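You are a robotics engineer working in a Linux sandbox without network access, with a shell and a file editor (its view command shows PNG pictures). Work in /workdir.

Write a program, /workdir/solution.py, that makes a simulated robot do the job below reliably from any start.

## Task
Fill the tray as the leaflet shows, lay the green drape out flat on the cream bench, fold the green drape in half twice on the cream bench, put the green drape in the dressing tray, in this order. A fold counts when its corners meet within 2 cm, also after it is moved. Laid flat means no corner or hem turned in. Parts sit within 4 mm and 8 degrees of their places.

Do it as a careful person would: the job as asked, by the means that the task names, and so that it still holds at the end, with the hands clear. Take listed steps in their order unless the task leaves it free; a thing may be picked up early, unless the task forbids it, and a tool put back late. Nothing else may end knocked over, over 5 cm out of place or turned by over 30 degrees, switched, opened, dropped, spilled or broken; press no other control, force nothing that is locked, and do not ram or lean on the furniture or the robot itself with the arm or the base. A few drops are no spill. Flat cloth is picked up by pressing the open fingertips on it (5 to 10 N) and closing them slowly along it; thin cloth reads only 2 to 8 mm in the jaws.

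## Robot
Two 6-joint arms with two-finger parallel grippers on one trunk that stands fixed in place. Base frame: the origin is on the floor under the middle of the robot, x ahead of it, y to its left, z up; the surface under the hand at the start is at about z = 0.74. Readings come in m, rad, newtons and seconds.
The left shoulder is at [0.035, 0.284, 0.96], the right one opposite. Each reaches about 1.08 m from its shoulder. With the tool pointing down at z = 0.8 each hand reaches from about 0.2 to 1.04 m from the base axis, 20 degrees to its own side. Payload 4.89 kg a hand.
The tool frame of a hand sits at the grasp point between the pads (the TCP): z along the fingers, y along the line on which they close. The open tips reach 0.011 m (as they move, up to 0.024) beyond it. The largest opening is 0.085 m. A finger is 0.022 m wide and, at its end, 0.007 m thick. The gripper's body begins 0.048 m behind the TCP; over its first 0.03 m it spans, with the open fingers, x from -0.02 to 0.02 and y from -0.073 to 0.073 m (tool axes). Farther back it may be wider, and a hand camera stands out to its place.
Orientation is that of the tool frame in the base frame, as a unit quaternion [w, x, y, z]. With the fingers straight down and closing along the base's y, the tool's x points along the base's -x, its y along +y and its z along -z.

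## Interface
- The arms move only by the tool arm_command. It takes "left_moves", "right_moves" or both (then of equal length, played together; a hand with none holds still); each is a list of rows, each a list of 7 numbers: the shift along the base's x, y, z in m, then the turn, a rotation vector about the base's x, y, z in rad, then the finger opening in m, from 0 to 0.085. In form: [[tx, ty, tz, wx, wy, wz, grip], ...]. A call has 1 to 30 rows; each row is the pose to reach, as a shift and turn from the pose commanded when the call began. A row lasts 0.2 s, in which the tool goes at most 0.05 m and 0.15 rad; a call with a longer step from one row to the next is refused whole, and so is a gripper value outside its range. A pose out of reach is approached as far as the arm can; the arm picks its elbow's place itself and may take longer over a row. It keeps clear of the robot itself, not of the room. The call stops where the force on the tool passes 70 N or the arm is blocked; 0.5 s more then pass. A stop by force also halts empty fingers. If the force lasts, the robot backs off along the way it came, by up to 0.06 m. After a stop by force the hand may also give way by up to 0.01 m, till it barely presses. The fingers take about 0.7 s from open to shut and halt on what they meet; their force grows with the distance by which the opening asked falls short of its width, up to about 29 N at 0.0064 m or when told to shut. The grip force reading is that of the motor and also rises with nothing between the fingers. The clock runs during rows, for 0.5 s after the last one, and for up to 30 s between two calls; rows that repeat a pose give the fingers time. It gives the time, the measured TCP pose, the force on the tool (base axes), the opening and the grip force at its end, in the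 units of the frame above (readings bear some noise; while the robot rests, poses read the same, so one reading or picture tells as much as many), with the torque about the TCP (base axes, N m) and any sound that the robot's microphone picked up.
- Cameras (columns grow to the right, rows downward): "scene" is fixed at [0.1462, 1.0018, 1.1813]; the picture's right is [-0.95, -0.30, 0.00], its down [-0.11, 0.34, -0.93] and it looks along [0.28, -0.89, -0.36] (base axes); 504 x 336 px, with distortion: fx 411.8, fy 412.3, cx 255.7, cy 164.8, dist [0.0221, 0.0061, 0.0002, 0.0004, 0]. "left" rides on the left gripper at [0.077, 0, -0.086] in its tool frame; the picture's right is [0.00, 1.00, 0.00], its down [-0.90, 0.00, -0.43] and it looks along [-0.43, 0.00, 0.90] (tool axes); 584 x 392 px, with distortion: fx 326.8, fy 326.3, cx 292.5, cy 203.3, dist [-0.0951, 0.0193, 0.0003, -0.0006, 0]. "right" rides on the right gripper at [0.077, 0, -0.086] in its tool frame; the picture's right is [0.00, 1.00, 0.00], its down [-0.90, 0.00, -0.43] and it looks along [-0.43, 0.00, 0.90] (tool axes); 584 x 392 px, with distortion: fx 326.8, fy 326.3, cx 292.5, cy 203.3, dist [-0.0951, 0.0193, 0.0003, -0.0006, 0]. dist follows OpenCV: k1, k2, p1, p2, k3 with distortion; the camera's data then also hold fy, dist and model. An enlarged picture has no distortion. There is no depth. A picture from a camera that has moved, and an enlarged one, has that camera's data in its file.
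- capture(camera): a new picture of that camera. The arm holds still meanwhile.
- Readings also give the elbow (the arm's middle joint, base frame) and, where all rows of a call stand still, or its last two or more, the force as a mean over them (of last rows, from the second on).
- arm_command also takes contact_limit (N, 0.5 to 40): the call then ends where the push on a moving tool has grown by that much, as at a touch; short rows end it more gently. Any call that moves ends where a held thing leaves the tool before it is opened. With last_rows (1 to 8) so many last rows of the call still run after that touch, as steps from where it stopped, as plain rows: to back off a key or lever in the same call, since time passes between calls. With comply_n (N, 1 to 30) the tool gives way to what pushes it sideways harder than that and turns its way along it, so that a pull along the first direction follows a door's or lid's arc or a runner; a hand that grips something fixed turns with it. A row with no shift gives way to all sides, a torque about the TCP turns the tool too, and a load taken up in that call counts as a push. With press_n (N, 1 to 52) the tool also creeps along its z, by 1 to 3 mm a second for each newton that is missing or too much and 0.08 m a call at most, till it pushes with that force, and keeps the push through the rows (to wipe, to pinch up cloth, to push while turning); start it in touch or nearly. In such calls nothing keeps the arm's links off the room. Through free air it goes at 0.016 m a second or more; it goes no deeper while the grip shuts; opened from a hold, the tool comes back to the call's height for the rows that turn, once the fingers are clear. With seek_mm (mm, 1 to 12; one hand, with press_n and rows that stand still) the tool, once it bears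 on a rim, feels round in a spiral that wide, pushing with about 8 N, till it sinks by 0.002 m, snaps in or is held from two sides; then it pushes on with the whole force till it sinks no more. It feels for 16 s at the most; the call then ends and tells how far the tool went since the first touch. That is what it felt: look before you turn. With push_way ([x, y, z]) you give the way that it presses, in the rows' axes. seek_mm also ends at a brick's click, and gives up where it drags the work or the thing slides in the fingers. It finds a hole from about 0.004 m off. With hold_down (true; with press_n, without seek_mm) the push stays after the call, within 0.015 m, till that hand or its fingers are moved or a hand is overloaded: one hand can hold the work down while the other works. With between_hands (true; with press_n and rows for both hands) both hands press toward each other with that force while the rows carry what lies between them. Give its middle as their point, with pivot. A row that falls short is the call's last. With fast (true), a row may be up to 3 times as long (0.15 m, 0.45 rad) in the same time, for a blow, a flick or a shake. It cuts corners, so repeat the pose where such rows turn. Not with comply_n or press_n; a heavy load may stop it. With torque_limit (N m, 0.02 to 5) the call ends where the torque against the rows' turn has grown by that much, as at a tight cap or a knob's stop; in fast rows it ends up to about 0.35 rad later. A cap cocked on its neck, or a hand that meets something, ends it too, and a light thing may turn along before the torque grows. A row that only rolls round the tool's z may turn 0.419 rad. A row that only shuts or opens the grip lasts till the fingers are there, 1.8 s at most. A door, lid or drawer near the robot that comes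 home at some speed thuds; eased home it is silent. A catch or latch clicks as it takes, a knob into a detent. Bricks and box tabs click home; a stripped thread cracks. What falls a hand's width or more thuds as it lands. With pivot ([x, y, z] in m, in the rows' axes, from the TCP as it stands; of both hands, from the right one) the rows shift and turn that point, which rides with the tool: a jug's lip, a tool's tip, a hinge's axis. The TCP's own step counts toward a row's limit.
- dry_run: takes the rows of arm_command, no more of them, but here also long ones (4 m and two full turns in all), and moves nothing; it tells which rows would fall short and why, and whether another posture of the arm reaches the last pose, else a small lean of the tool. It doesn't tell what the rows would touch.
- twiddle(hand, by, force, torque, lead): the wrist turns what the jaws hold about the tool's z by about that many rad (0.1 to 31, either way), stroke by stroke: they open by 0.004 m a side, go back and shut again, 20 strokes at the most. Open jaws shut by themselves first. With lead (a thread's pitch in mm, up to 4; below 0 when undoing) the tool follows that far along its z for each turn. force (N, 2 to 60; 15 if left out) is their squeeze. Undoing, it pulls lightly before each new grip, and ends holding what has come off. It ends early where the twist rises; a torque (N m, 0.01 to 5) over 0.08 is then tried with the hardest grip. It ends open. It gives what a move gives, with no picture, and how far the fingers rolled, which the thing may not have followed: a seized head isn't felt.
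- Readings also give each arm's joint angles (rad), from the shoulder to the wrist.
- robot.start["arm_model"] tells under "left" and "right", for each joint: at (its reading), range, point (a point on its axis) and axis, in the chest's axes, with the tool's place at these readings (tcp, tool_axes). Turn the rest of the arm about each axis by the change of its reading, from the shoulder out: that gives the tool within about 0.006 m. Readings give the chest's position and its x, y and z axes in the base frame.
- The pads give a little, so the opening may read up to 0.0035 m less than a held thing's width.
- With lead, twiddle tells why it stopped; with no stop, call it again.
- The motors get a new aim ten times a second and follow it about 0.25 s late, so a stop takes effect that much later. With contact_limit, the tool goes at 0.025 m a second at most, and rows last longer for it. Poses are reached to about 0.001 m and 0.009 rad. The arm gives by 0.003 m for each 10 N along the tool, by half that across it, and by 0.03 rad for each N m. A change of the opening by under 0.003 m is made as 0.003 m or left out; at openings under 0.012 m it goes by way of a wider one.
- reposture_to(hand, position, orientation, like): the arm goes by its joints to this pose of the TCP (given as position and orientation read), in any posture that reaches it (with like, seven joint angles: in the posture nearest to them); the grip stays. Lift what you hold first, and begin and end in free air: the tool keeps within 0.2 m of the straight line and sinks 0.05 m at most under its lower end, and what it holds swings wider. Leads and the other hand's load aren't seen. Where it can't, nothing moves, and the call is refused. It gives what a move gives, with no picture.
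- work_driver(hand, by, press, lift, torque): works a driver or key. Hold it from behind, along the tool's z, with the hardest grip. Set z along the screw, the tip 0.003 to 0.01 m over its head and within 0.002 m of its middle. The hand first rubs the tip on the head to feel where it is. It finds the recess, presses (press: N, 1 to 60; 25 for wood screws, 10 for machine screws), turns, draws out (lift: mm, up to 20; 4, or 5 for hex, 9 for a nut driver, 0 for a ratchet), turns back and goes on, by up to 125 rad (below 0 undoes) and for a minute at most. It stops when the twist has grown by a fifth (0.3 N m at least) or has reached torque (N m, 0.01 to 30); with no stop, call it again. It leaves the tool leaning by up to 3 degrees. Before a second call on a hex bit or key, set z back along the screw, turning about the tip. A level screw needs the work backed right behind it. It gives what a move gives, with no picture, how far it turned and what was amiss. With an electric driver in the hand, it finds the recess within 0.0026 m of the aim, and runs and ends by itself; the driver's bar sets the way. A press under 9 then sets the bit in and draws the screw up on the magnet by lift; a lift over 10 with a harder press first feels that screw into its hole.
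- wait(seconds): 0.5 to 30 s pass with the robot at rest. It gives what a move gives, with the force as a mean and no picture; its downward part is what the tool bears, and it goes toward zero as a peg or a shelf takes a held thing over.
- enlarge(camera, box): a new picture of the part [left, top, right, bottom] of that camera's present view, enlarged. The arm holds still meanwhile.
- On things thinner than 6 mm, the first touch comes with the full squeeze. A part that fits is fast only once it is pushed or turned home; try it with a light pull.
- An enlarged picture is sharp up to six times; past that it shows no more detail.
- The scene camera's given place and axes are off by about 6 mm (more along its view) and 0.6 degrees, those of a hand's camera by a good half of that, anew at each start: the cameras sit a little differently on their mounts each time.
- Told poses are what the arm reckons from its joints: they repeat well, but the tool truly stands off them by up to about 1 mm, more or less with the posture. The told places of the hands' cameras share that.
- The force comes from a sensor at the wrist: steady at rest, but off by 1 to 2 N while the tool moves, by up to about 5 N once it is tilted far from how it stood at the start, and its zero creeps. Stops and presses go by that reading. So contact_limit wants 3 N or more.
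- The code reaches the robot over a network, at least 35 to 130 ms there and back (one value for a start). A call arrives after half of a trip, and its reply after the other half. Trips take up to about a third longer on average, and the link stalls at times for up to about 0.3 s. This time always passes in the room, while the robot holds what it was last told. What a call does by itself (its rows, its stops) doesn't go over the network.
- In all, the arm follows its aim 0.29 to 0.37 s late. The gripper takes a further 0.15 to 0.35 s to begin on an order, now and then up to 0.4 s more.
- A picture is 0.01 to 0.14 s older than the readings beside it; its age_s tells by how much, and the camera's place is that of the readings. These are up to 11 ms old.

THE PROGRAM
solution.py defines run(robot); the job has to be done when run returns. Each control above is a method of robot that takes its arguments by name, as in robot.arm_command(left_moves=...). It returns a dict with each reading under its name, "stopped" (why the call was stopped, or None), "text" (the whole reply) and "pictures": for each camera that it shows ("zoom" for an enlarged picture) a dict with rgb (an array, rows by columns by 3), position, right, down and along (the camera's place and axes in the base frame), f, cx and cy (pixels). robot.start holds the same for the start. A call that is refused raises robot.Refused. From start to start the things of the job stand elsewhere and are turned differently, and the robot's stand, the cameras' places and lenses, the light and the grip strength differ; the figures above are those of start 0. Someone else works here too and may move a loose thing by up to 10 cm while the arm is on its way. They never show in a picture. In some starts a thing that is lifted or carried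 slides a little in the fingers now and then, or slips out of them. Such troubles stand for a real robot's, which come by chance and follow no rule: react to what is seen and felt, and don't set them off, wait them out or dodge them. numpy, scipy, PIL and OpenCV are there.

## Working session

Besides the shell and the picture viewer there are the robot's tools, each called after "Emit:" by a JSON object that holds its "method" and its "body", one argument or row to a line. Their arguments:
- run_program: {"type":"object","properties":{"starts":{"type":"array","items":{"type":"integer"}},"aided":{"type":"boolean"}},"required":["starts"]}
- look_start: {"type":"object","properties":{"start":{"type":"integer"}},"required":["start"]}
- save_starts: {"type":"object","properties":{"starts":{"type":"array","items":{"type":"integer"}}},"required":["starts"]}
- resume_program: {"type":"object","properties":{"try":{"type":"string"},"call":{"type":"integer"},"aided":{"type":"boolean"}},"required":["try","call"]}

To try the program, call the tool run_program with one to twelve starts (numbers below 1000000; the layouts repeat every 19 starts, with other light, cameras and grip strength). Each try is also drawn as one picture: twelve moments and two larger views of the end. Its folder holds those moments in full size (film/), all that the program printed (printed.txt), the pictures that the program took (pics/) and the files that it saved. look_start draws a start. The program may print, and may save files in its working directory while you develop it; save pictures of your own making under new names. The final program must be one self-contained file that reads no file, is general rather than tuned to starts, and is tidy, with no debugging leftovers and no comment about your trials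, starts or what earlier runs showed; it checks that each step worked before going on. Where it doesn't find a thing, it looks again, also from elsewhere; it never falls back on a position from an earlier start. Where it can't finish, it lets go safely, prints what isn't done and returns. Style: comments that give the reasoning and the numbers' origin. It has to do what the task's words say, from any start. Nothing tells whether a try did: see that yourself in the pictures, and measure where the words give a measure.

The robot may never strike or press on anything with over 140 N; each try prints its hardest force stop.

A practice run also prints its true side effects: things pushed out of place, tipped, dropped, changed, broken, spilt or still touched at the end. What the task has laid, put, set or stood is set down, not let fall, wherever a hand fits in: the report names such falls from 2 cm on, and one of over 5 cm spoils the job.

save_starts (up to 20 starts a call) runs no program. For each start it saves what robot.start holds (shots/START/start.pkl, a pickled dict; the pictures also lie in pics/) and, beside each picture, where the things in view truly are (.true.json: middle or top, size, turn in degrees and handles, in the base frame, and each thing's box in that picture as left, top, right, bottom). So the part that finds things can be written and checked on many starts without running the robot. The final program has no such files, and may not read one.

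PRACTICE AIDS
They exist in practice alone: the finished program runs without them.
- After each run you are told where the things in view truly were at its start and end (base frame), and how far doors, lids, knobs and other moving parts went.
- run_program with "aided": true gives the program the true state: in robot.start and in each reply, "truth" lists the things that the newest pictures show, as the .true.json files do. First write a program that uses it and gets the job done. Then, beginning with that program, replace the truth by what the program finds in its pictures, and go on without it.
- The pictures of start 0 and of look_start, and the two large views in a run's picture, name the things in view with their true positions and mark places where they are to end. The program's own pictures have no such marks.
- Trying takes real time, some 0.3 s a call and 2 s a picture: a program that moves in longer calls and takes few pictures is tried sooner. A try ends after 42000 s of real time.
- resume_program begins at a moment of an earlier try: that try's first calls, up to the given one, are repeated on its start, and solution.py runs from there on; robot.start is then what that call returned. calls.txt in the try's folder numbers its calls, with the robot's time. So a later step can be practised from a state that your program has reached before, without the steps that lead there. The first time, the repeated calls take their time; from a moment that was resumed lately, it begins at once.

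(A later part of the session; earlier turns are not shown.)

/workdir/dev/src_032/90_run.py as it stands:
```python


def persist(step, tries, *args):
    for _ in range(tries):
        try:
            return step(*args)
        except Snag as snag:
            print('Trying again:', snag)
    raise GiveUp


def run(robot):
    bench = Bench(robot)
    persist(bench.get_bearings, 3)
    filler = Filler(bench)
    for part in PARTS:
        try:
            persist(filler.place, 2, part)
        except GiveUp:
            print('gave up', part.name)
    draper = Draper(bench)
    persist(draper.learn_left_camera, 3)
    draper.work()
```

```bash
cd /workdir; sed -n 300,600p src/50_drape.py; cat src/90_run.py
```

```text
        # Straight down first: a corner that came down on the edge would be tucked under.
        self.follow(hung, [(hung['right'][0], 0, BENCH + 0.15),
                           (front - 0.025, 0, BENCH + 0.06), (front + 0.04, 0, BENCH + 0.04),
                           (end - 0.03, aside, BENCH + 0.03), (end, aside, BENCH + height)], lead)
        self.release(HANDS)

    def lane(self):
        """Where the right hand starts and ends a full length: beside the tray, within its reach."""
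        front, y = self.bench.front, self.bench.tray.middle[1] + 0.265
        roomy = reachable('right', pose((front + 0.41, y + 0.03), BENCH + 0.06, tilt=(20, 11)))
        # The hanging hem swings and curls by up to 0.05, and must miss the bench.
        return np.array([front - 0.07, y + 0.03 * roomy]), front + 0.39 + 0.02 * roomy

    # -- spreading

    def lay_kite(self, outline):
        """Hung by one corner, the drape falls into a kite with the opposite corner at its tip."""
        corners = [c.index for c in ranked(outline, outline.corners())]
        for i in corners[self.misses // 2:] + list(range(0, len(outline.points), 25)):
            inward = heading(outline.inward(i))
            # It will trail behind the hand; the wrist must have room to turn with it.
            turn = (KITE - 180 - inward + 210) % 360 - 210
            for yaw in (inward, wrapped(inward + 180)):
                target = self.pinch_pose('left', outline.at(i) + 0.033 * outline.inward(i), yaw)
                if -150 < min(yaw, yaw + turn) <= max(yaw, yaw + turn) < 125 \
                        and self.possible({'left': target}):
                    reading = FEW_LAYERS if self.misses < 2 else ANY_LAYERS
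                    self.pinch(outline, {'left': target}, {'left': reading}, light=True)
                    return self.trail(yaw + turn)
        raise Snag('the drape cannot be taken anywhere')

    def trail(self, yaw):
        """Lay what hangs from the left hand along the bench, its tip toward the tray.

        The hand comes down at a flat angle at first, or the tip would roll under."""
        start = at_tips(self.arms.aim['left'])
        foot = np.array([self.bench.front + 0.08, self.bench.tray.middle[1] + 0.185])
        # It is lifted and turned well over the bench, where a slip does no harm.
        hanging = [pose(foot + along * toward(KITE), BENCH + 0.54, yaw) for along in (0.22, 0)]
        self.carry({'left': [changed(start, z=max(start[2], BENCH + 0.22)), *hanging]}, step=0.04)
        short = max(0, self.clearance(foot) - 0.04)
        self.carry({'left': [pose(foot + along * toward(KITE), BENCH + z, yaw) for along, z in (
            (0, 0.54 - short), (0.26, 0.45 - short), (0.37, 0.37 - short),
            (0.69 - short, 0.06), (0.72 - short, 0.012))]}, step=0.035)
        self.release(['left'])
        self.stage, self.areas = 'kite', []

    def clearance(self, foot):
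        """How high over that place the hanging cloth ends, from how much bench shows under it."""
        back, height, most = 0.38, 0.3, 0.63
        picture = self.bench.eyes['right'].look_from(foot + [0.03, -back], BENCH + height, 90, pitch=25)
        patch = Patch(picture, foot - [0.2, 0.1], foot + [0.2, most], BENCH, 0.003)
        green = cv2.morphologyEx(is_green(patch).astype(np.uint8), cv2.MORPH_OPEN, np.ones((3, 3)))
        beyond = (patch.xy[green > 0, 1] - foot[1]).min(initial=most)
        return height * beyond / (beyond + back)

    def holds(self, outline, right, left):
        """Ways to pinch the border at two of its points: the poses, and each wrist's later turn.

        The cloth buckles best along its weave, so the fingers close along a hem or square to it
        where they can, and only else across the corner."""
        def hold(hand, i, inset, ends, yaw, pitch=0, inward=None):
            """`ends` is the heading of the way into the cloth once it is laid; `yaw`, the hand's then."""
            way = outline.inward(i, 20 if inset > 0.028 else 12)
            turn = (ends - heading(way if inward is None else inward) + 90) % 360 - 90
            return self.pinch_pose(hand, outline.at(i) + inset * way, yaw - turn, pitch), turn

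        if self.stage != 'open':
            # The hands stand close, so their wrists lean apart. The hem at the tip shows the weave.
            weave = outline.inward(right + 22)
            inset = 0.017 if self.stage == 'kite' else 0.026       # the top layer may lie short
            ways = [(hold('right', right - 18, inset, 180, 90, pitch, weave),
                     hold('left', left, 0.036, 180, 90, -pitch, weave)) for pitch in (12, 22)]
            ways += [(hold('right', right, 0.033, 135, 135, pitch), hold('left', left, 0.03, 180, -45, pitch))
                     for pitch in (12, 24, 34)]
        else:
            rights = [hold('right', right + 16, 0.014, 180, 0), hold('right', right, 0.033, 135, 135),
                      hold('right', right, 0.033, 135, -45), hold('right', right, 0.033, 135, 135, 24)]
            # At the end of its reach the left hand has to stand a little askew to the hem.
            square = [hold('left', left - 16, 0.014, 180, skew) for skew in (0, 10, 20)]
            lefts = [min(square, key=lambda way: way[0] is None), hold('left', left, 0.033, 225, 45)]
            ways = [(r, l) for r in rights for l in lefts]
        first = (0, 0, 2, 3)[self.misses % 4]       # two misses speak against that way
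        for (right, right_turn), (left, left_turn) in ways[first:] + ways[:first]:
            yield {'right': right, 'left': left}, {'right': right_turn, 'left': left_turn}

    def pairs(self, outline):
        """Pairs of border points, for the right and the left hand, by which to hang the drape."""
        corners = outline.corners()

        def corner_near(i):
            close = [c.index for c in corners if distance(c.xy, outline.at(i)) < 0.045]
            return min(close, key=lambda k: distance(outline.at(k), outline.at(i)), default=i)

        def along(start, sense, span):
            steps = start + sense * np.arange(len(outline.points))
            return steps[np.argmax(distance(outline.at(steps), outline.at(start)) > span)]

        if self.stage != 'open':
            tip = corner_near(int(np.argmin(outline.points @ toward(KITE))))
            spans = np.roll((0.19, 0.23, 0.21), -self.misses) if self.stage == 'kite' else (0.16,)
            return [(tip, along(tip, 1, span)) for span in spans]
        known = corner_near(outline.nearest(self.let_go_at + 0.033 * toward(-45)))
        square = [c for c in corners if is_square(c)]
        # In a narrow strip the hem lies slack, and a corner farther off is the opposite one.
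        longest = 0.42 if outline.openness > 0.45 else 0.375
        side = [c for c in square if 0.17 < distance(c.xy, outline.at(known)) < longest
                and -40 < heading(outline.at(known) - c.xy) < 50]
        side.sort(key=lambda c: distance(c.xy, outline.at(known)) - 0.002 * heading(outline.at(known) - c.xy))
        pairs = [(c.index, known) for c in side]
        if outline.openness > 0.55:
            # The corner is tucked in: take the fold over it, or else any other whole hem.
            nearest = corner_near(int(np.argmin(outline.points @ toward(45))))
            pairs += [(nearest, known)] * int(distance(outline.at(nearest), outline.at(known)) > 0.22)
            pairs += [(a.index, b.index) for a, b in zip(square, square[1:] + square[:1])
                      if 0.3 < distance(a.xy, b.xy) < 0.42 and abs(heading(b.xy - a.xy)) < 100]
        return pairs

    def lay_by_two(self, outline):
        """Hang the drape from both hands and lay it out. False if there is no such hold.

        The hem under the right hand then hangs free and comes to lie on the right, so that the
        next round can take both of its corners."""
        begin, end = self.lane()
        drop, aside = (SIDE, 0) if self.stage == 'open' else (0.46, 0.05)
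        # A hand that took more than the top layer would hold what is to fall open.
        readings = {'left': FEW_LAYERS if self.stage == 'kite' and not self.misses else ANY_LAYERS,
                    'right': ONE_LAYER if self.stage == 'misfolded' and not self.misses else ANY_LAYERS}
        for right, left in self.pairs(outline):
            for targets, twists in self.holds(outline, right, left):
                figures = begin + [0, aside], drop, 0.025, twists
                if self.possible(targets, *figures):
                    self.pinch(outline, targets, readings, light=outline.openness < 0.6)
                    hung = self.hang(*figures)
                    self.pull_taut(hung)
                    self.draw_on(hung, end, 0.011, -aside)
                    self.stage, self.let_go_at = 'open', np.array([end, begin[1]])
                    return True
        return False

    def spread(self, outline):
        """One round toward a flat drape."""
        if self.stage in FOLDED:
            self.stage = 'misfolded' if self.stage == 'halved' else 'heap'
            self.misses, self.areas = 0, []
        elif not self.misses:
            self.areas.append(outline.openness)
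        # Corners that leave it doubled, and no more open, three times over were no true ones.
        stuck = len(self.areas) > 3 and max(self.areas[-3:]) < min(self.areas[-4] + 0.05, 0.85)
        if self.stage != 'heap' and (stuck or self.misses > 3 or not self.lay_by_two(outline)):
            self.stage, self.misses = 'heap', 0
        if self.stage == 'heap':
            self.lay_kite(outline)

    def put_down(self):
        """After a mishap: lay whatever is still held on the bench, and open the hands."""
        holding = [h for h in HANDS if self.arms.aim[h][GRIP] < 0.001 < self.arms.width(h)]
        if not holding:
            return
        for hand in set(HANDS) - set(holding):
            self.arms.grip([hand], 0.05)
            self.bench.park(hand)
        if holding == ['left']:
            return self.trail(np.clip(self.arms.aim['left'][YAW], -140, 90))
        x = np.mean([self.arms.aim[h][0] for h in holding]) - self.bench.front
        self.arms.rise(holding, BENCH + 0.5)
        self.arms.move({h: [changed(self.arms.aim[h], self.arms.aim[h][:2] + [ahead - x, 0], BENCH + z)
                            for ahead, z in ((0.08, 0.54), (0.22, 0.42), (0.32, 0.06))] for h in holding})
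        self.release(holding)

    # -- folding

    def fold_across(self, outline):
        """Lifted by its middle line, the drape hangs in two equal halves."""
        right, left = outline.middle_line(0, 1, 2, 3)
        across = unit(left - right)
        targets = {'left': self.pinch_pose('left', left - 0.017 * across, heading(across) - 180),
                   'right': self.pinch_pose('right', right + 0.017 * across, heading(across))}
        figures = self.lane()[0], SIDE / 2
        if not self.possible(targets, *figures):
            return self.spread(outline)
        self.pinch(outline, targets, dict.fromkeys(HANDS, SHARP_RIDGE))
        self.draw_on(self.hang(*figures), self.bench.front + 0.215, 0.011)
        self.stage, self.mended = 'halved', []

    def fold_along(self, outline):
        """The same with the short middle line; the hands lean apart to fit one behind the other."""
        near, far = outline.middle_line(0, 3, 1, 2)
        along, figures = unit(far - near), (self.lane()[0], SIDE / 2)
        for pitch in (12, 20, 28):
            targets = {'left': self.pinch_pose('left', far - 0.007 * along, heading(along), -pitch),
                       'right': self.pinch_pose('right', near + 0.024 * along, heading(along), pitch)}
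            if self.possible(targets, *figures):
                self.pinch_double(outline, targets)
                # The right hand has the deeper bite of the ridge, so the left one leads.
                self.draw_on(self.hang(*figures), self.bench.front + 0.21, 0.014, lead=0.012)
                self.stage = 'quartered'
                return
        self.spread(outline)

    def scoop(self, outline):
        """Take the folded drape by its far edge.

        A pinch on top would leave the lowest of four layers behind. So one finger presses on
        the packet, hard enough to hold all four, while the other turns the edge up against it."""
        _, far_right, far_left, _ = outline.box()
        across, halved = unit(far_left - far_right), self.stage == 'halved'
        # After a miss it bites deeper, for the inner fold lies some way behind the outer one.
        depth, thickness = 0.033 + 0.003 * min(self.misses, 2), 0.0025 if halved else 0.005
        outward, opening = turned(across, -90), depth + 0.014
        ends = {'left': (outline.at(outline.nearest(far_left - 0.032 * across)), heading(across) - 180),
                'right': (outline.at(outline.nearest(far_right + 0.022 * across)), heading(across))}

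        def roll(width):
            """The outer finger slides on the bench up to the edge, and rises 6 mm as it pushes it."""
            lower = thickness - 0.006 * np.clip((depth - 0.001 - width) / 0.009, 0, 1)
            return np.degrees(np.arcsin(lower / (max(width, 0.016) + 0.007)))

        self.touch_down(outline, {
            hand: by_tips(pose(xy + (opening / 2 - depth) * outward, BENCH + 0.004, yaw,
                               -roll(opening) * outward))
            for hand, (xy, yaw) in ends.items()}, opening, 14, HANDS)
        paths = {}
        for hand, side in zip(HANDS, (-1, 1)):
            start, paths[hand] = self.arms.aim[hand], []
            for width in [*np.linspace(opening, 0, 14)[1:], 0]:
                p = changed(start, start[:2] - outward * (opening - max(width, 0.006)) / 2, grip=width)
                paths[hand].append(tilted_about(p, (roll(opening) - roll(width)) * outward,
                                                [0, side * (width / 2 + 0.003), TIP]))
        self.arms.move(paths, **self.press)
        self.arms.grip(HANDS, 0)
        # On the right the inner layers are loose: they are missed below that range, and jammed above.
        readings = {'left': (0.0036, 0.016), 'right': (0.0055 if self.misses < 2 else 0.004, 0.0105)}
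        # Opening, the inner finger would push the packet toward the bench's edge.
        clear = {hand: changed(p, p[:2] + 0.01 * outward, rise=0.007) for hand, p in self.arms.aim.items()}
        self.check_grip(dict.fromkeys(HANDS, ANY_LAYERS) if halved else readings, clear)

    def can_mend(self, outline):
        """Whether it lies on the bench, folded as often as it should be, and is not mended yet."""
        share = {'halved': 0.48, 'quartered': 0.25}.get(self.stage)
        return share and self.stage not in self.mended and abs(outline.openness - share) < 0.06

    def mend(self, outline):
        """Hang it by its last fold once more: that takes out ridges and settles the layers."""
        stage = self.stage
        self.scoop(outline)
        hung = self.hang(self.lane()[0], SIDE / 2)
        if stage == 'halved':
            self.pull_taut(hung)
        self.draw_on(hung, self.bench.front + 0.21, 0.014)
        self.stage, self.mended = stage, self.mended + [stage]

    def pack(self, outline):
        self.bench.find_tray()
        self.scoop(outline)
        span = distance(*[at_tips(self.arms.aim[hand])[:2] for hand in HANDS])
        rim, y = self.bench.tray.at(DRAPE_PLACE) - [TRAY_HALF[0], 0]
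        hung = self.hang((rim - 0.02, y - span / 2), SIDE / 2)
        # The hands swing round the tray's front rim, against which the packet leans.
        arc = [(rim, TRAY_TOP) + 0.14 * toward(angle) for angle in (110, 80, 55, 35, 15)]
        arc += [(rim + 0.175, TRAY_TOP + 0.013), (rim + 0.205, TRAY_FLOOR + 0.014)]
        self.follow(hung, [(x, 0, z) for x, z in arc])
        self.release(HANDS, 0.06)
        self.stage = 'packed'

    # -- the whole

    def work(self):
        """Look, judge the last step by the outline, and go on; or else spread the drape anew.

        True once it lies neatly in the tray."""
        for _ in range(ROUNDS):
            try:
                self.put_down()
                outline = self.view()
                if self.misses > 3:
                    self.spread(outline)
                elif not self.is_neat(outline):
                    (self.mend if self.can_mend(outline) else self.spread)(outline)
                elif self.stage == 'packed':
                    return True
                elif self.stage == 'quartered':
                    self.pack(outline)
                elif self.stage == 'halved':
                    self.fold_along(outline)
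                else:
                    self.fold_across(outline)
            except Snag as snag:
                print('Trying again:', snag)
                self.misses += 1
        return False


# ---------------------------------------------------------------- the job

def persist(tries, step, *args):
    """Whether the step worked within so many tries."""
    for _ in range(tries):
        try:
            step(*args)
            return True
        except Snag as snag:
            print('Trying again:', snag)
    return False


def run(robot):
    bench = Bench(robot)
    if not persist(4, bench.get_bearings):
        print('Nothing is done: the tray was not found.')
        return
    filler, draper = Filler(bench), Draper(bench)
    for part in PARTS:
        if not persist(8, filler.place, part):
            persist(2, filler.put_back)
    persist(3, draper.learn_left_camera)
    packed = draper.work()
    persist(2, draper.put_down)
    persist(2, filler.check)
    for hand in HANDS:
        persist(2, bench.park, hand)
    undone = [f'the {part.name} is not in its place' for part in PARTS if part not in filler.placed]
    undone += [] if packed else ['the drape does not lie folded in the tray']
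    print('Not done: ' + '; '.join(undone) if undone else 'The tray is filled and holds the folded drape.')
```

```bash
cd /workdir; cat src/20_parts.py; cat src/30_fill.py
```

```text
# ---------------------------------------------------------------- the tray and the parts

# Colours as (tint, spread), with the bench at tint 0.
STEEL = (-0.08, 0.26), (0.25, 0.18)
INSERT_BLUE = (-0.41, 0.70), (0.18, 0.14)
CAP_BLUE = (-0.62, 0.72), (0.32, 0.25)
CAP_YELLOW = (0.15, -1.2), (0.22, 0.65)
CAP_RED = (0.95, 0.05), (0.45, 0.25)

# The tray is 0.27 by 0.40 and 0.022 high, with a floor 0.004 thick. Places in it are taken
# from its middle: the insert fills its right third, and the drape goes beside that.
TRAY_HALF = np.array([0.135, 0.2])
TRAY_TOP, TRAY_FLOOR = BENCH + 0.022, BENCH + 0.004
INSERT_MIDDLE, INSERT_SIZE = np.array([0, -0.135]), np.array([0.262, 0.122])
DRAPE_PLACE = np.array([0, 0.06])

# A part is recognised by its top: the colour, radius and depth of its cap, or a pot's inside.
# `grasp` is the TCP's height over its foot: the pads take the straight wall near the top.
Part = namedtuple('Part', 'name colour top_radius top_depth radius height grasp hole')
PARTS = [       # in the leaflet's order, each with the hole that the leaflet gives it
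    Part('first gallipot', STEEL, 0.0255, 0, 0.025, 0.040, 0.042, (-0.008, -0.112)),
    Part('second gallipot', STEEL, 0.0255, 0, 0.025, 0.040, 0.042, (-0.088, -0.112)),
    Part('iodine vial', CAP_YELLOW, 0.011, 0.012, 0.016, 0.078, 0.055, (0.082, -0.105)),
    Part('spirit vial', CAP_BLUE, 0.011, 0.012, 0.016, 0.078, 0.055, (0.082, -0.165)),
    Part('suture tube', CAP_RED, 0.013, 0.012, 0.013, 0.077, 0.055, (-0.048, -0.172)),
]
HOLES = np.array([part.hole for part in PARTS])
HOVER = BENCH + 0.135       # a TCP at this height has its fingertips 35 mm over the vials


class Tray:
    def __init__(self, middle, yaw):
        self.middle, self.yaw = middle, yaw

    def at(self, xy):
        return self.middle + turned(xy, self.yaw)

    def gap(self, xy):
        """How far outside the tray's rim these points are; below 0 inside it."""
        return np.max(np.abs(turned(xy - self.middle, -self.yaw)) - TRAY_HALF, -1)

    def ground(self, xy):
        """The height of what a thing at that place rests on."""
        if self.gap(xy) > 0:
            return BENCH
        on_insert = turned(xy - self.middle, -self.yaw)[1] < INSERT_MIDDLE[1] + INSERT_SIZE[1] / 2
        return TRAY_TOP if on_insert else TRAY_FLOOR


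def find_insert(picture):
    """The tray's place to some 5 mm, from the outline of its blue insert."""
    patch = Patch(picture, (0.3, -0.75), (1.15, 0.1), TRAY_TOP, 0.002)
    mask = cv2.morphologyEx((patch.like(INSERT_BLUE) > 0.3).astype(np.uint8), cv2.MORPH_CLOSE,
                            np.ones((3, 3)))
    for outline in patch.outlines(mask)[:4]:
        middle, size, angle = cv2.minAreaRect(outline.astype(np.float32))
        if np.abs(sorted(size, reverse=True) - INSERT_SIZE).max() < 0.025:
            yaw = (angle + (90 if size[0] > size[1] else 0)) % 180 - 90
            return Tray(middle - turned(INSERT_MIDDLE, yaw), yaw)
    return None


def find_hole(picture, part, guess, leeway):
    def not_insert(patch):
        blue = patch.rgb[..., 2] - patch.rgb[..., 0]
        return np.clip(1 - blue / max(np.percentile(blue, 70), 1), 0, 1)

    xy, step = match_round(picture, guess, TRAY_TOP, part.radius + 0.0012, TRAY_TOP - TRAY_FLOOR,
                           leeway, not_insert, hollow=True)
    return xy if step > 0.3 else None


def find_top(picture, part, guess, leeway, foot=BENCH):
    xy, step = match_round(picture, guess, foot + part.height, part.top_radius, part.top_depth,
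                           leeway, lambda patch: patch.like(part.colour))
    return xy if step > 0.45 else None


def find_discs(patch, part, allowed):
    """Where a survey shows that part's top: a disc of its colour with none of it around."""
    reach = int((part.top_radius + 0.012) / patch.pixel)
    away = np.hypot(*np.mgrid[-reach:reach + 1, -reach:reach + 1]) * patch.pixel
    disc, ring = away < part.top_radius - 0.001, away > part.top_radius + 0.004
    score = cv2.filter2D(patch.like(part.colour), -1, disc / disc.sum() - ring / ring.sum())
    score[~allowed] = 0
    found = []
    while score.max() > 0.55:
        found.append(patch.xy[np.unravel_index(score.argmax(), score.shape)])
        score[distance(patch.xy, found[-1]) < 0.04] = 0
    return found


def edges(image, faint):
    """Edges as complex numbers of twice their angle, so that light and dark count alike.

    Their size goes from 0 to 1 as the step for each pixel passes `faint`."""
    image = np.atleast_3d(image).astype(np.float32)
    slope = [gaussian_filter(image, (1, 1, 0), order) for order in ((1, 0, 0), (0, 1, 0))]
    field = np.mean((slope[0] + 1j * slope[1]) ** 2, -1)
    return field / (np.abs(field) + faint ** 2)


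def find_alike(picture, part, low, high, ground, pixel):
    """Places between those corners that look like the part, upright or on its side, best first.

    It may lie on steel, so its outline is matched, and the colour only of a cap. Each place is
    (match from 0 to 1, middle, heading from its top to its foot or None if it stands)."""
    reach = np.arange(-round(0.05 / pixel), round(0.05 / pixel) + 1) * pixel
    grid, found = np.stack(np.meshgrid(reach, reach, indexing='ij'), -1), []
    for z, headings in ((part.height, [None]), (part.radius, range(0, 360, 6))):
        patch = Patch(picture, low, high, ground + z, pixel)
        seen = cv2.erode(patch.seen.astype(np.uint8), np.ones((7, 7)))
        field, colour = edges(np.log(patch.rgb + 4), 0.012) * seen, patch.like(part.colour)
        scores = []
        for to_foot in headings:
            if to_foot is None:
                shape = cap = distance(grid, 0) < part.top_radius
            else:
                along, aside = np.moveaxis(turned(grid, -to_foot) + [part.height / 2, 0], -1, 0)
                # A vial reaches its full width two cap depths under its top.
                width = np.interp(along, [1.4 * part.top_depth, 2 * part.top_depth],
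                                  [part.top_radius, part.radius])
                shape = (along > 0) & (along < part.height) & (np.abs(aside) < width)
                cap = shape & (along < part.top_depth)
            rim = edges(shape, 0.3)
            rim /= np.abs(rim).sum()
            if to_foot is not None and not part.top_depth:
                # A lying pot looks nearly square, but its highlights run along its axis.
                rim = 0.7 * rim - 0.5 * np.exp(2j * np.radians(to_foot)) * shape / shape.sum()
            score = fftconvolve(field, np.conj(rim)[::-1, ::-1], 'same').real
            if part.top_depth:
                score = (score + cv2.filter2D(colour, -1, cap / cap.sum())) / 2
            scores.append(score)
        best, which = np.max(scores, 0), np.argmax(scores, 0)
        peaks = np.argwhere((best > 0.4) & (best == maximum_filter(best, len(reach) // 2)))
        found += [(best[i, j], patch.xy[i, j], headings[which[i, j]]) for i, j in peaks]
    return sorted(found, key=lambda place: -place[0])


def find_changed(picture, before, part, low, high):
    """Where the part may have got to: places that look like it, and did not look so before."""
    now, then = [Patch(p, low, high, BENCH + part.radius, 0.002) for p in (picture, before)]
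    both, ratio = now.seen & then.seen, np.log((now.rgb + 4) / (then.rgb + 4))
    # The median is the change of exposure. What stood still differs by up to 0.06, a part by 0.12 or more.
    change = gaussian_filter(np.abs(ratio - np.median(ratio[both], 0)).mean(-1) * both, 7)
    places = [(match, change[now.index(xy)], xy)
              for match, xy, _ in find_alike(picture, part, low, high, BENCH, 0.002)]
    places.sort(key=lambda place: -place[0] - 3 * min(place[1], 0.2))
    return [xy for _, changed_by, xy in places if changed_by > 0.08]


def find_front(picture, guess_y):
    """The x of the bench's front edge: the nearest line behind which all is cream."""
    patch = Patch(picture, (0.3, guess_y - 0.25), (0.7, guess_y + 0.45), BENCH, 0.001)
    cream = patch.like(((0, 0), (0.08, 0.09))).sum(1) / np.maximum(patch.seen.sum(1), 1)
    rising = gaussian_filter1d(cream, 2, order=1)
    return patch.xy[np.argmax(rising > 0.6 * rising.max()) + 2, 0, 0]


class Bench:
    """The robot at its work place: the arms, their cameras, and where bench and tray are."""

    def __init__(self, robot):
        self.arms = Arms(robot)
        self.eyes = {hand: Eye(self.arms, hand) for hand in HANDS}
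        self.tray = None
        self.front = None           # the x of the bench's front edge
        self.first_survey = None

    def park(self, hand):
        """Out of the other hand's way and view."""
        self.arms.rise([hand], HOVER)
        now, gap = self.arms.aim[hand], distance(*[self.arms.aim[h][:3] for h in HANDS])
        side, y = (1, 0.55) if hand == 'left' else (-1, self.tray.middle[1] - 0.12)
        # Straight aside first: a wrist that turns within 0.25 of the other would strike it.
        aside = [changed(now, now[:2] + [0, side * 0.14])] if gap < 0.25 else []
        self.arms.go(hand, *aside, pose((0.5, y), 1.05, grip=OPEN))

    def find_tray(self):
        """Look for the tray; a place known more exactly is kept unless the tray has moved."""
        self.arms.rise(['right'], HOVER)
        eye = self.eyes['right']
        for place in ((0.5, -0.33), (0.4, -0.2), (0.4, -0.5), (0.62, -0.33)):
            picture = eye.look_from(place, 1.3)
            if self.front is None:
                eye.learn_cast(picture)
            tray = find_insert(picture)
            if tray:
                if self.front is None or distance(tray.at(HOLES), self.tray.at(HOLES)).max() > 0.008:
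                    self.tray = tray
                return picture
        raise Snag('the tray is not to be seen')

    def learn_right_camera(self, overview):
        """The holes leave 1 mm of play, less than the camera is off: fit it to those holes."""
        eye, sightings = self.eyes['right'], []
        pictures = [eye.look_from(self.tray.at(INSERT_MIDDLE) - 0.11 * toward(yaw), 1.016, yaw)
                    for yaw in (-80, 0, 90)]
        for picture in pictures + [overview]:
            holes = [find_hole(picture, part, self.tray.at(part.hole), 0.018) for part in PARTS]
            which = [i for i, hole in enumerate(holes) if hole is not None]
            if len(which) >= 3:
                sightings.append((picture, which, np.array([holes[i] for i in which])))
        if len(sightings) < 3:
            raise Snag('the holes of the insert are not to be seen')
        self.tray = Tray(*eye.learn_mount(sightings, HOLES, TRAY_TOP))
        for picture, which, _ in sightings:
            i = which[0]
            hole = find_hole(picture, PARTS[i], self.tray.at(HOLES[i]), 0.018)
            if hole is None or distance(hole, self.tray.at(HOLES[i])) > 0.003:
                eye.mount = np.zeros(6)
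                raise Snag('the views of the tray disagree')

    def survey(self, shift=(0, 0)):
        """A picture of the tray and the strip of bench around it."""
        self.arms.rise(['right'], HOVER)
        place = self.tray.middle + [-0.2, 0.05] + shift
        return self.eyes['right'].look_from(place, 1.28, pitch=-15)

    def get_bearings(self):
        self.park('left')
        self.learn_right_camera(self.find_tray())
        self.first_survey = self.survey()
        self.front = find_front(self.first_survey, self.tray.middle[1])


class Filler:
    """Puts the five parts into the insert with the right hand."""

    VIEWPOINTS = (0, 0), (0.1, 0.15), (0.1, -0.15)

    def __init__(self, bench):
        self.bench, self.arms, self.eye = bench, bench.arms, bench.eyes['right']
        self.tried, self.placed = [], []
        self.others = []        # (xy, top height) of what stands about, from the latest survey
        self.held = None        # the part in the fingers, and the pose in which it was taken

    # -- looking

    def strip(self, more=0):
        """Two corners of the area in which parts are looked for; `more` is for one that rolled off."""
        front, y = self.bench.front, self.bench.tray.middle[1]
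        return (front - 0.04, y - 0.42 - more), (front + 0.42 + more, y + 0.6)

    def within(self, xy):
        """On the bench, but off the leaflet behind the tray, which pictures the same parts."""
        back, aside = np.moveaxis(xy - [self.bench.front, self.bench.tray.middle[1]], -1, 0)
        return (back > 0) & ((back < 0.39) | (np.abs(aside) > 0.33))

    def standing(self, picture, part):
        patch = Patch(picture, *self.strip(), BENCH + part.height, 0.0015)
        return find_discs(patch, part, (self.bench.tray.gap(patch.xy) > 0) & self.within(patch.xy))

    def note_others(self, picture, xy):
        self.others = [(other, BENCH + kind.height) for kind in PARTS[1:]
                       for other in self.standing(picture, kind) if distance(other, xy) > 0.03]
        self.others += [(self.bench.tray.at(p.hole), TRAY_FLOOR + p.height) for p in self.placed]

    def locate(self, part):
        """Where it stands on the bench: first from afar, then from right over it."""
        for shift in self.VIEWPOINTS:
            picture = self.bench.survey(shift)
            for xy in self.standing(picture, part):
                self.note_others(picture, xy)
                for _ in range(3):
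                    self.arms.go('right', self.hover(part, xy))
                    guess, xy = xy, find_top(self.eye.look(), part, xy, 0.025)
                    if xy is None:
                        raise Snag(f'the {part.name} is not where it was')
                    if distance(xy, guess) < 0.006:
                        return xy
        raise Snag(f'the {part.name} is not to be seen')

    def inspect(self, part, xy):
        """From right over that place: the part's middle and the heading to its foot, or None."""
        for _ in range(2):
            found = find_alike(self.eye.look_at(xy), part, xy - 0.08, xy + 0.08,
                               self.bench.tray.ground(xy), 0.001)
            # A top seen from above matches well; a lying part may lean on something, and match less.
            found = [(middle, to_foot) for match, middle, to_foot in found
                     if match > (0.65 if to_foot is None else 0.5) and distance(middle, xy) < 0.035]
            if not found:
                return None
            xy, to_foot = found[0]
        if to_foot is not None and not part.top_depth:
            to_foot = max(to_foot, to_foot + 180, key=lambda way: self.end_shade(part, xy, way))
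        return xy, to_foot

    def end_shade(self, pot, xy, way):
        """How bright one end of a lying pot looks; the open end is far darker than the foot."""
        picture = self.eye.look_at(xy, 0.1 * toward(way))
        end = picture.around(xy + pot.height / 2 * toward(way), 0.004,
                             self.bench.tray.ground(xy) + pot.radius, 0.001)
        return end.rgb.mean() / picture.rgb.mean()

    def is_seated(self, part):
        """Seen from aside, the part's top stands well off the hole, which is as round."""
        hole = self.bench.tray.at(part.hole)
        self.arms.rise(['right'], HOVER)
        found = find_alike(self.eye.look_at(hole, (-0.16, 0)), part, hole - 0.06, hole + 0.06,
                           TRAY_FLOOR, 0.001)
        return any(match > 0.6 and to_foot is None and distance(xy, hole) < 0.01
                   for match, xy, to_foot in found)

    # -- handling

    def hover(self, part, xy):
        """Over it, at the yaw at which the open fingers keep clear of the rim and of other parts."""
        def room(yaw):
            fingers = xy + np.outer([-0.05, 0.05], toward(yaw + 90))
            gaps = [distance(fingers, other).min() - 0.025 for other, _ in self.others]
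            return min(0.025, np.abs(self.bench.tray.gap(fingers)).min(), *gaps)
        return pose(xy, HOVER, max((0, 30, -30, 60, -60, 90), key=room), grip=2 * part.radius + 0.024)

    def squeeze(self, part):
        self.arms.grip(['right'], 0)
        self.held = part, self.arms.aim['right']
        if abs(self.arms.width('right') - 2 * part.radius) > 0.0035:
            self.let_go()
            raise Snag(f'the fingers missed the {part.name}')

    def pick(self, part, hover, z):
        """Down to that height, or to just short of what the fingertips meet, and grip."""
        self.arms.go('right', hover)
        if self.arms.go('right', changed(hover, z=z), step=0.02, contact_limit=8):
            self.arms.go('right', changed(self.arms.aim['right'], rise=0.003))
            if self.arms.aim['right'][2] > z + 0.025:
                self.arms.rise(['right'], HOVER)
                raise Snag(f'something is in the way at the {part.name}')
        self.squeeze(part)

    def carry(self, xy, yaw=0):
        """To that place, 2 cm over whatever is on the way and no higher, in case it slips."""
        part, start = self.held[0], self.arms.aim['right']
        tops = [top for other, top in self.others if off_segment(other, start[:2], xy) < 0.07]
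        z = max(tops + [TRAY_TOP]) + 0.02 + part.grasp
        self.arms.go('right', changed(start, z=max(z, start[2])), pose(xy, z, yaw), hold=part.radius)

    def lower(self, z):
        """Down till the part touches, which it should at that height; gives by how much it is higher."""
        self.arms.go('right', changed(self.arms.aim['right'], z=z - 0.004), step=0.005, contact_limit=5,
                     hold=self.held[0].radius)
        return self.arms.aim['right'][2] - z

    def let_go(self):
        part, self.held = self.held[0], None
        self.arms.grip(['right'], 2 * part.radius + 0.016)
        self.arms.rise(['right'], HOVER)

    def put_back(self):
        """After a mishap: set down what is still held where it was taken."""
        if self.held and self.arms.width('right') > self.held[0].radius:
            taken = self.held[1]
            self.carry(taken[:2], taken[YAW])
            self.arms.go('right', changed(taken, z=self.arms.aim['right'][2]))
            self.lower(taken[2])
            self.let_go()
        self.held = None

    def stand_up(self, part, xy, to_foot):
        """Lay the part on the tray's free floor, grip it aslant there, and turn it upright.

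        The hand pitches between 35 and -55 degrees: farther, its camera or its body would touch."""
        stem = max(part.height / 2, 0.031)      # from the foot, which must land before the fingers
        over_ground, spot = TIP + 0.004, self.bench.tray.at((-0.06, 0.09))
        yaw = (to_foot + 90) % 180 - 90
        pitches = (35, -55) if abs(wrapped(to_foot - yaw)) < 90 else (-55, 35)
        lying, upright = [pose(spot, TRAY_FLOOR + over_ground, -90, pitch * toward(-90)) for pitch in pitches]
        hover = pose(xy + (part.height / 2 - stem) * toward(to_foot), HOVER, yaw, grip=2 * part.radius + 0.018)
        self.pick(part, hover, self.bench.tray.ground(xy) + over_ground)
        self.carry(spot, -90)
        self.lower(lying[2])
        self.arms.grip(['right'], 2 * part.radius + 0.008)
        self.arms.go('right', changed(lying, grip=2 * part.radius + 0.008))
        self.squeeze(part)
        self.arms.go('right', changed(lying, rise=0.04), changed(upright, rise=0.04), hold=part.radius)
        self.lower(TRAY_FLOOR + stem - 0.008)
        self.let_go()
        return spot

    def retrieve(self, part):
        """Where a part stands that has slipped or been moved, once it is upright; else None."""
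        for shift in self.VIEWPOINTS:
            picture = self.bench.survey(shift)
            places = [xy for xy in find_changed(picture, self.bench.first_survey, part, *self.strip(0.16))
                      if self.within(xy) and all(distance(xy, self.bench.tray.at(p.hole)) > 0.025
                                                 for p in self.placed)]
            for guess in places[:3]:
                found = self.inspect(part, guess)
                if found:
                    self.note_others(picture, found[0])
                    if found[1] is not None:
                        found = self.inspect(part, self.stand_up(part, *found))
                    if not found or found[1] is not None:
                        raise Snag(f'the {part.name} does not stand')
                    return found[0]
            if self.standing(picture, part):
                break
        return None

    def insert(self, part):
        hole = self.bench.tray.at(part.hole)
        # From a little beyond the hole the camera sees it past the part's foot.
        self.carry(hole + [0.03 if part.top_depth else 0.045, 0])
        hole = find_hole(self.eye.look(), part, hole, 0.01)
        if hole is None:
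            raise Snag(f'the hole for the {part.name} is not where it was')
        self.bench.tray.middle = self.bench.tray.middle + hole - self.bench.tray.at(part.hole)
        above = self.arms.aim['right']
        self.arms.go('right', changed(above, hole), pose(hole, TRAY_TOP + part.grasp + 0.015),
                     step=0.03, hold=part.radius)
        if self.lower(TRAY_FLOOR + part.grasp) > 0.008:
            self.arms.go('right', *[self.arms.aim['right']] * 3, press_n=10, seek_mm=4, hold=part.radius)
            if self.arms.aim['right'][2] - part.grasp > TRAY_TOP - 0.004:
                raise Snag(f'the {part.name} did not go into its hole')
        self.let_go()

    def place(self, part):
        again = part in self.tried
        self.tried.append(part)
        if again:
            self.put_back()
            self.bench.find_tray()
        if not (again and self.is_seated(part)):
            xy = self.retrieve(part) if again else None
            xy = self.locate(part) if xy is None else xy
            in_a_hole = distance(self.bench.tray.at(HOLES), xy).min() < 0.012
            ground = TRAY_FLOOR if in_a_hole else self.bench.tray.ground(xy)
            self.pick(part, self.hover(part, xy), ground + part.grasp)
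            self.insert(part)
            if not self.is_seated(part):
                raise Snag(f'the {part.name} does not sit in its hole')
        self.placed.append(part)

    def check(self):
        """Keep only those as placed that are still seen in their holes."""
        self.bench.park('left')
        self.bench.find_tray()
        self.placed = [part for part in self.placed if self.is_seated(part)]
```

```bash
cd /workdir; diff dev/src_070/50_drape.py src/50_drape.py; echo ------; diff dev/src_068/50_drape.py dev/src_070/50_drape.py | head -150; ls runs | tail -30; nproc; uptime
```

```text
25a26
>         self.mended = []        # the stages at which the present folds have been laid anew
106,108c107,110
<         flat, steep = views[:2]
<         height = (flat.tip(250) - steep.tip(250))[1] / (flat.slope - steep.slope)
<         return np.linalg.norm([np.ptp(np.vstack(corners)[:, 0]), np.ptp(corners[2][:, 1]), height])
---
>         x, (flat, steep) = np.vstack(corners)[:, 0], views[:2]
>         # The hem may arch behind the corners, so its height is taken no farther back than they lie.
>         height = (flat.rightmost(x.max()) - steep.rightmost(x.max())) / (flat.slope - steep.slope)
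>         return np.linalg.norm([np.ptp(x), np.ptp(corners[2][:, 1]), height])
119,120c121,122
<             # The job allows 0.02; the close-ups measure to about 1 mm.
<             return outline.is_box((0.18, 0.215), (0.18, 0.22), 0.016) and self.mismatch(outline) < 0.019
---
>             # The job allows 0.02, but an inner corner may hide a few mm behind the others.
>             return outline.is_box((0.18, 0.215), (0.18, 0.22), 0.016) and self.mismatch(outline) < 0.0172
159c161,165
<             for hand, path in self.hang_paths(targets, *hang).items():
---
>             hanging = self.hang_paths(targets, *hang)
>             # A dry run lets the hands rub; at the height of their cameras they need 0.15 between them.
>             if distance(*[path[-1][:2] - 0.11 * np.radians(path[-1][TILT]) for path in hanging.values()]) < 0.15:
>                 return False
>             for hand, path in hanging.items():
321,322c327
<                     # Once it has been handled, further layers may lie under the corner.
<                     self.pinch(outline, {'left': target}, {'left': reading}, light=self.let_go_at is not None)
---
>                     self.pinch(outline, {'left': target}, {'left': reading}, light=True)
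395c400
<             spans = np.roll((0.19, 0.16, 0.23), -self.misses) if self.stage == 'kite' else (0.16,)
---
>             spans = np.roll((0.19, 0.23, 0.21), -self.misses) if self.stage == 'kite' else (0.16,)
478c483
<         self.stage = 'halved'
---
>         self.stage, self.mended = 'halved', []
501,504c506,511
<         across, opening, depth, thickness = unit(far_left - far_right), 0.05, 0.033, 0.005
<         outward = turned(across, -90)
<         ends = {'left': (far_left - 0.032 * across, heading(across) - 180),
<                 'right': (far_right + 0.022 * across, heading(across))}
---
>         across, halved = unit(far_left - far_right), self.stage == 'halved'
>         # After a miss it bites deeper, for the inner fold lies some way behind the outer one.
>         depth, thickness = 0.033 + 0.003 * min(self.misses, 2), 0.0025 if halved else 0.005
>         outward, opening = turned(across, -90), depth + 0.014
>         ends = {'left': (outline.at(outline.nearest(far_left - 0.032 * across)), heading(across) - 180),
>                 'right': (outline.at(outline.nearest(far_right + 0.022 * across)), heading(across))}
525c532,550
<         self.check_grip({'left': (0.0036, 0.016), 'right': (0.0045, 0.0105)})
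---
>         readings = {'left': (0.0036, 0.016), 'right': (0.0055 if self.misses < 2 else 0.004, 0.0105)}
>         # Opening, the inner finger would push the packet toward the bench's edge.
>         clear = {hand: changed(p, p[:2] + 0.01 * outward, rise=0.007) for hand, p in self.arms.aim.items()}
>         self.check_grip(dict.fromkeys(HANDS, ANY_LAYERS) if halved else readings, clear)
> 
>     def can_mend(self, outline):
>         """Whether it lies on the bench, folded as often as it should be, and is not mended yet."""
>         share = {'halved': 0.48, 'quartered': 0.25}.get(self.stage)
>         return share and self.stage not in self.mended and abs(outline.openness - share) < 0.06
> 
>     def mend(self, outline):
>         """Hang it by its last fold once more: that takes out ridges and settles the layers."""
>         stage = self.stage
>         self.scoop(outline)
>         hung = self.hang(self.lane()[0], SIDE / 2)
>         if stage == 'halved':
>             self.pull_taut(hung)
>         self.draw_on(hung, self.bench.front + 0.21, 0.014)
>         self.stage, self.mended = stage, self.mended + [stage]
550c575
<                 if self.misses > 2 or not self.is_neat(outline):
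---
>                 if self.misses > 3:
551a577,578
>                 elif not self.is_neat(outline):
>                     (self.mend if self.can_mend(outline) else self.spread)(outline)
------
11a12
> KITE = 59.5                 # the heading along which the drape's diagonal fits the bench and the reach
25c26
<         self.curl_limit = 0.008
---
>         self.curl_limit = 0.009
112c113
<             return outline.is_box((0.183, 0.204), (0.372, 0.41), 0.012)
---
>             return outline.is_box((0.183, 0.204), (0.372, 0.41), 0.016)
120,121c121,122
<         # Shear stays in the cloth and sets the halves off; the fold itself adds some -3 mm.
<         if not (outline.is_box((0.378, 0.41), (0.366, 0.41), 0.0115) and -0.002 < outline.shear() < 0.008):
---
>         # Shear stays in the cloth and sets the layers off; the second fold bears little of it to the left.
>         if not (outline.is_box((0.378, 0.41), (0.366, 0.41), 0.0115) and -0.0052 < outline.shear() < 0.0022):
270a272
>         self.arms.robot.wait(seconds=0.8)       # for the swing to die down
292c294,296
<         self.follow(hung, [(front - 0.025, 0, BENCH + 0.06), (front + 0.04, 0, BENCH + 0.04),
---
>         # Straight down first: a corner that came down on the edge would be tucked under.
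>         self.follow(hung, [(hung['right'][0], 0, BENCH + 0.15),
>                            (front - 0.025, 0, BENCH + 0.06), (front + 0.04, 0, BENCH + 0.04),
300,302c304,305
<         # The hanging hem swings by 0.025 and must miss the bench; at 0.315 the wrists near the trunk.
<         begin = max(front - 0.055, 0.315)
<         return np.array([begin, y + 0.03 * roomy]), front + 0.39 + 0.02 * roomy
---
>         # The hanging hem swings and curls by up to 0.05, and must miss the bench.
>         return np.array([front - 0.07, y + 0.03 * roomy]), front + 0.39 + 0.02 * roomy
311,312c314,315
<             # It will trail toward -122 degrees; the wrist must have room to turn with it.
<             turn = (-122 - inward + 210) % 360 - 210
---
>             # It will trail behind the hand; the wrist must have room to turn with it.
>             turn = (KITE - 180 - inward + 210) % 360 - 210
318c321,322
<                     self.pinch(outline, {'left': target}, {'left': reading}, light=True)
---
>                     # Once it has been handled, further layers may lie under the corner.
>                     self.pinch(outline, {'left': target}, {'left': reading}, light=self.let_go_at is not None)
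327,329c331,334
<         foot = np.array([self.bench.front + 0.06, self.bench.tray.middle[1] + 0.185])
<         hang = pose(foot, BENCH + 0.54, yaw)
<         self.carry({'left': [changed(start, z=max(start[2], BENCH + 0.25)), hang]}, step=0.04)
---
>         foot = np.array([self.bench.front + 0.08, self.bench.tray.middle[1] + 0.185])
>         # It is lifted and turned well over the bench, where a slip does no harm.
>         hanging = [pose(foot + along * toward(KITE), BENCH + 0.54, yaw) for along in (0.22, 0)]
>         self.carry({'left': [changed(start, z=max(start[2], BENCH + 0.22)), *hanging]}, step=0.04)
331c336
<         self.carry({'left': [pose(foot + along * toward(58), BENCH + z, yaw) for along, z in (
---
>         self.carry({'left': [pose(foot + along * toward(KITE), BENCH + z, yaw) for along, z in (
367c372
<                       hold('right', right, 0.033, 135, -45)]
---
>                       hold('right', right, 0.033, 135, -45), hold('right', right, 0.033, 135, 135, 24)]
389c394
<             tip = corner_near(int(np.argmin(outline.points @ toward(58))))
---
>             tip = corner_near(int(np.argmin(outline.points @ toward(KITE))))
416,417c421,422
<         readings = {'left': ONE_LAYER if self.stage == 'kite' and self.misses < 2 else ANY_LAYERS,
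<                     'right': ONE_LAYER if self.stage == 'misfolded' else ANY_LAYERS}
---
>         readings = {'left': FEW_LAYERS if self.stage == 'kite' and not self.misses else ANY_LAYERS,
>                     'right': ONE_LAYER if self.stage == 'misfolded' and not self.misses else ANY_LAYERS}
068_start172
068_start174
068_start176
068_start177
068_start178
069_start6
070_start181
070_start182
070_start184
070_start185
070_start186
070_start188
070_start190
070_start192
070_start194
070_start195
070_start196
070_start197
071_start198
071_start199
071_start201
071_start202
071_start204
071_start205
071_start206
071_start208
071_start210
071_start212
071_start214
071_start216
2
 16:28:19 up  3:24,  0 users,  load average: 0.07, 0.06, 0.02
```

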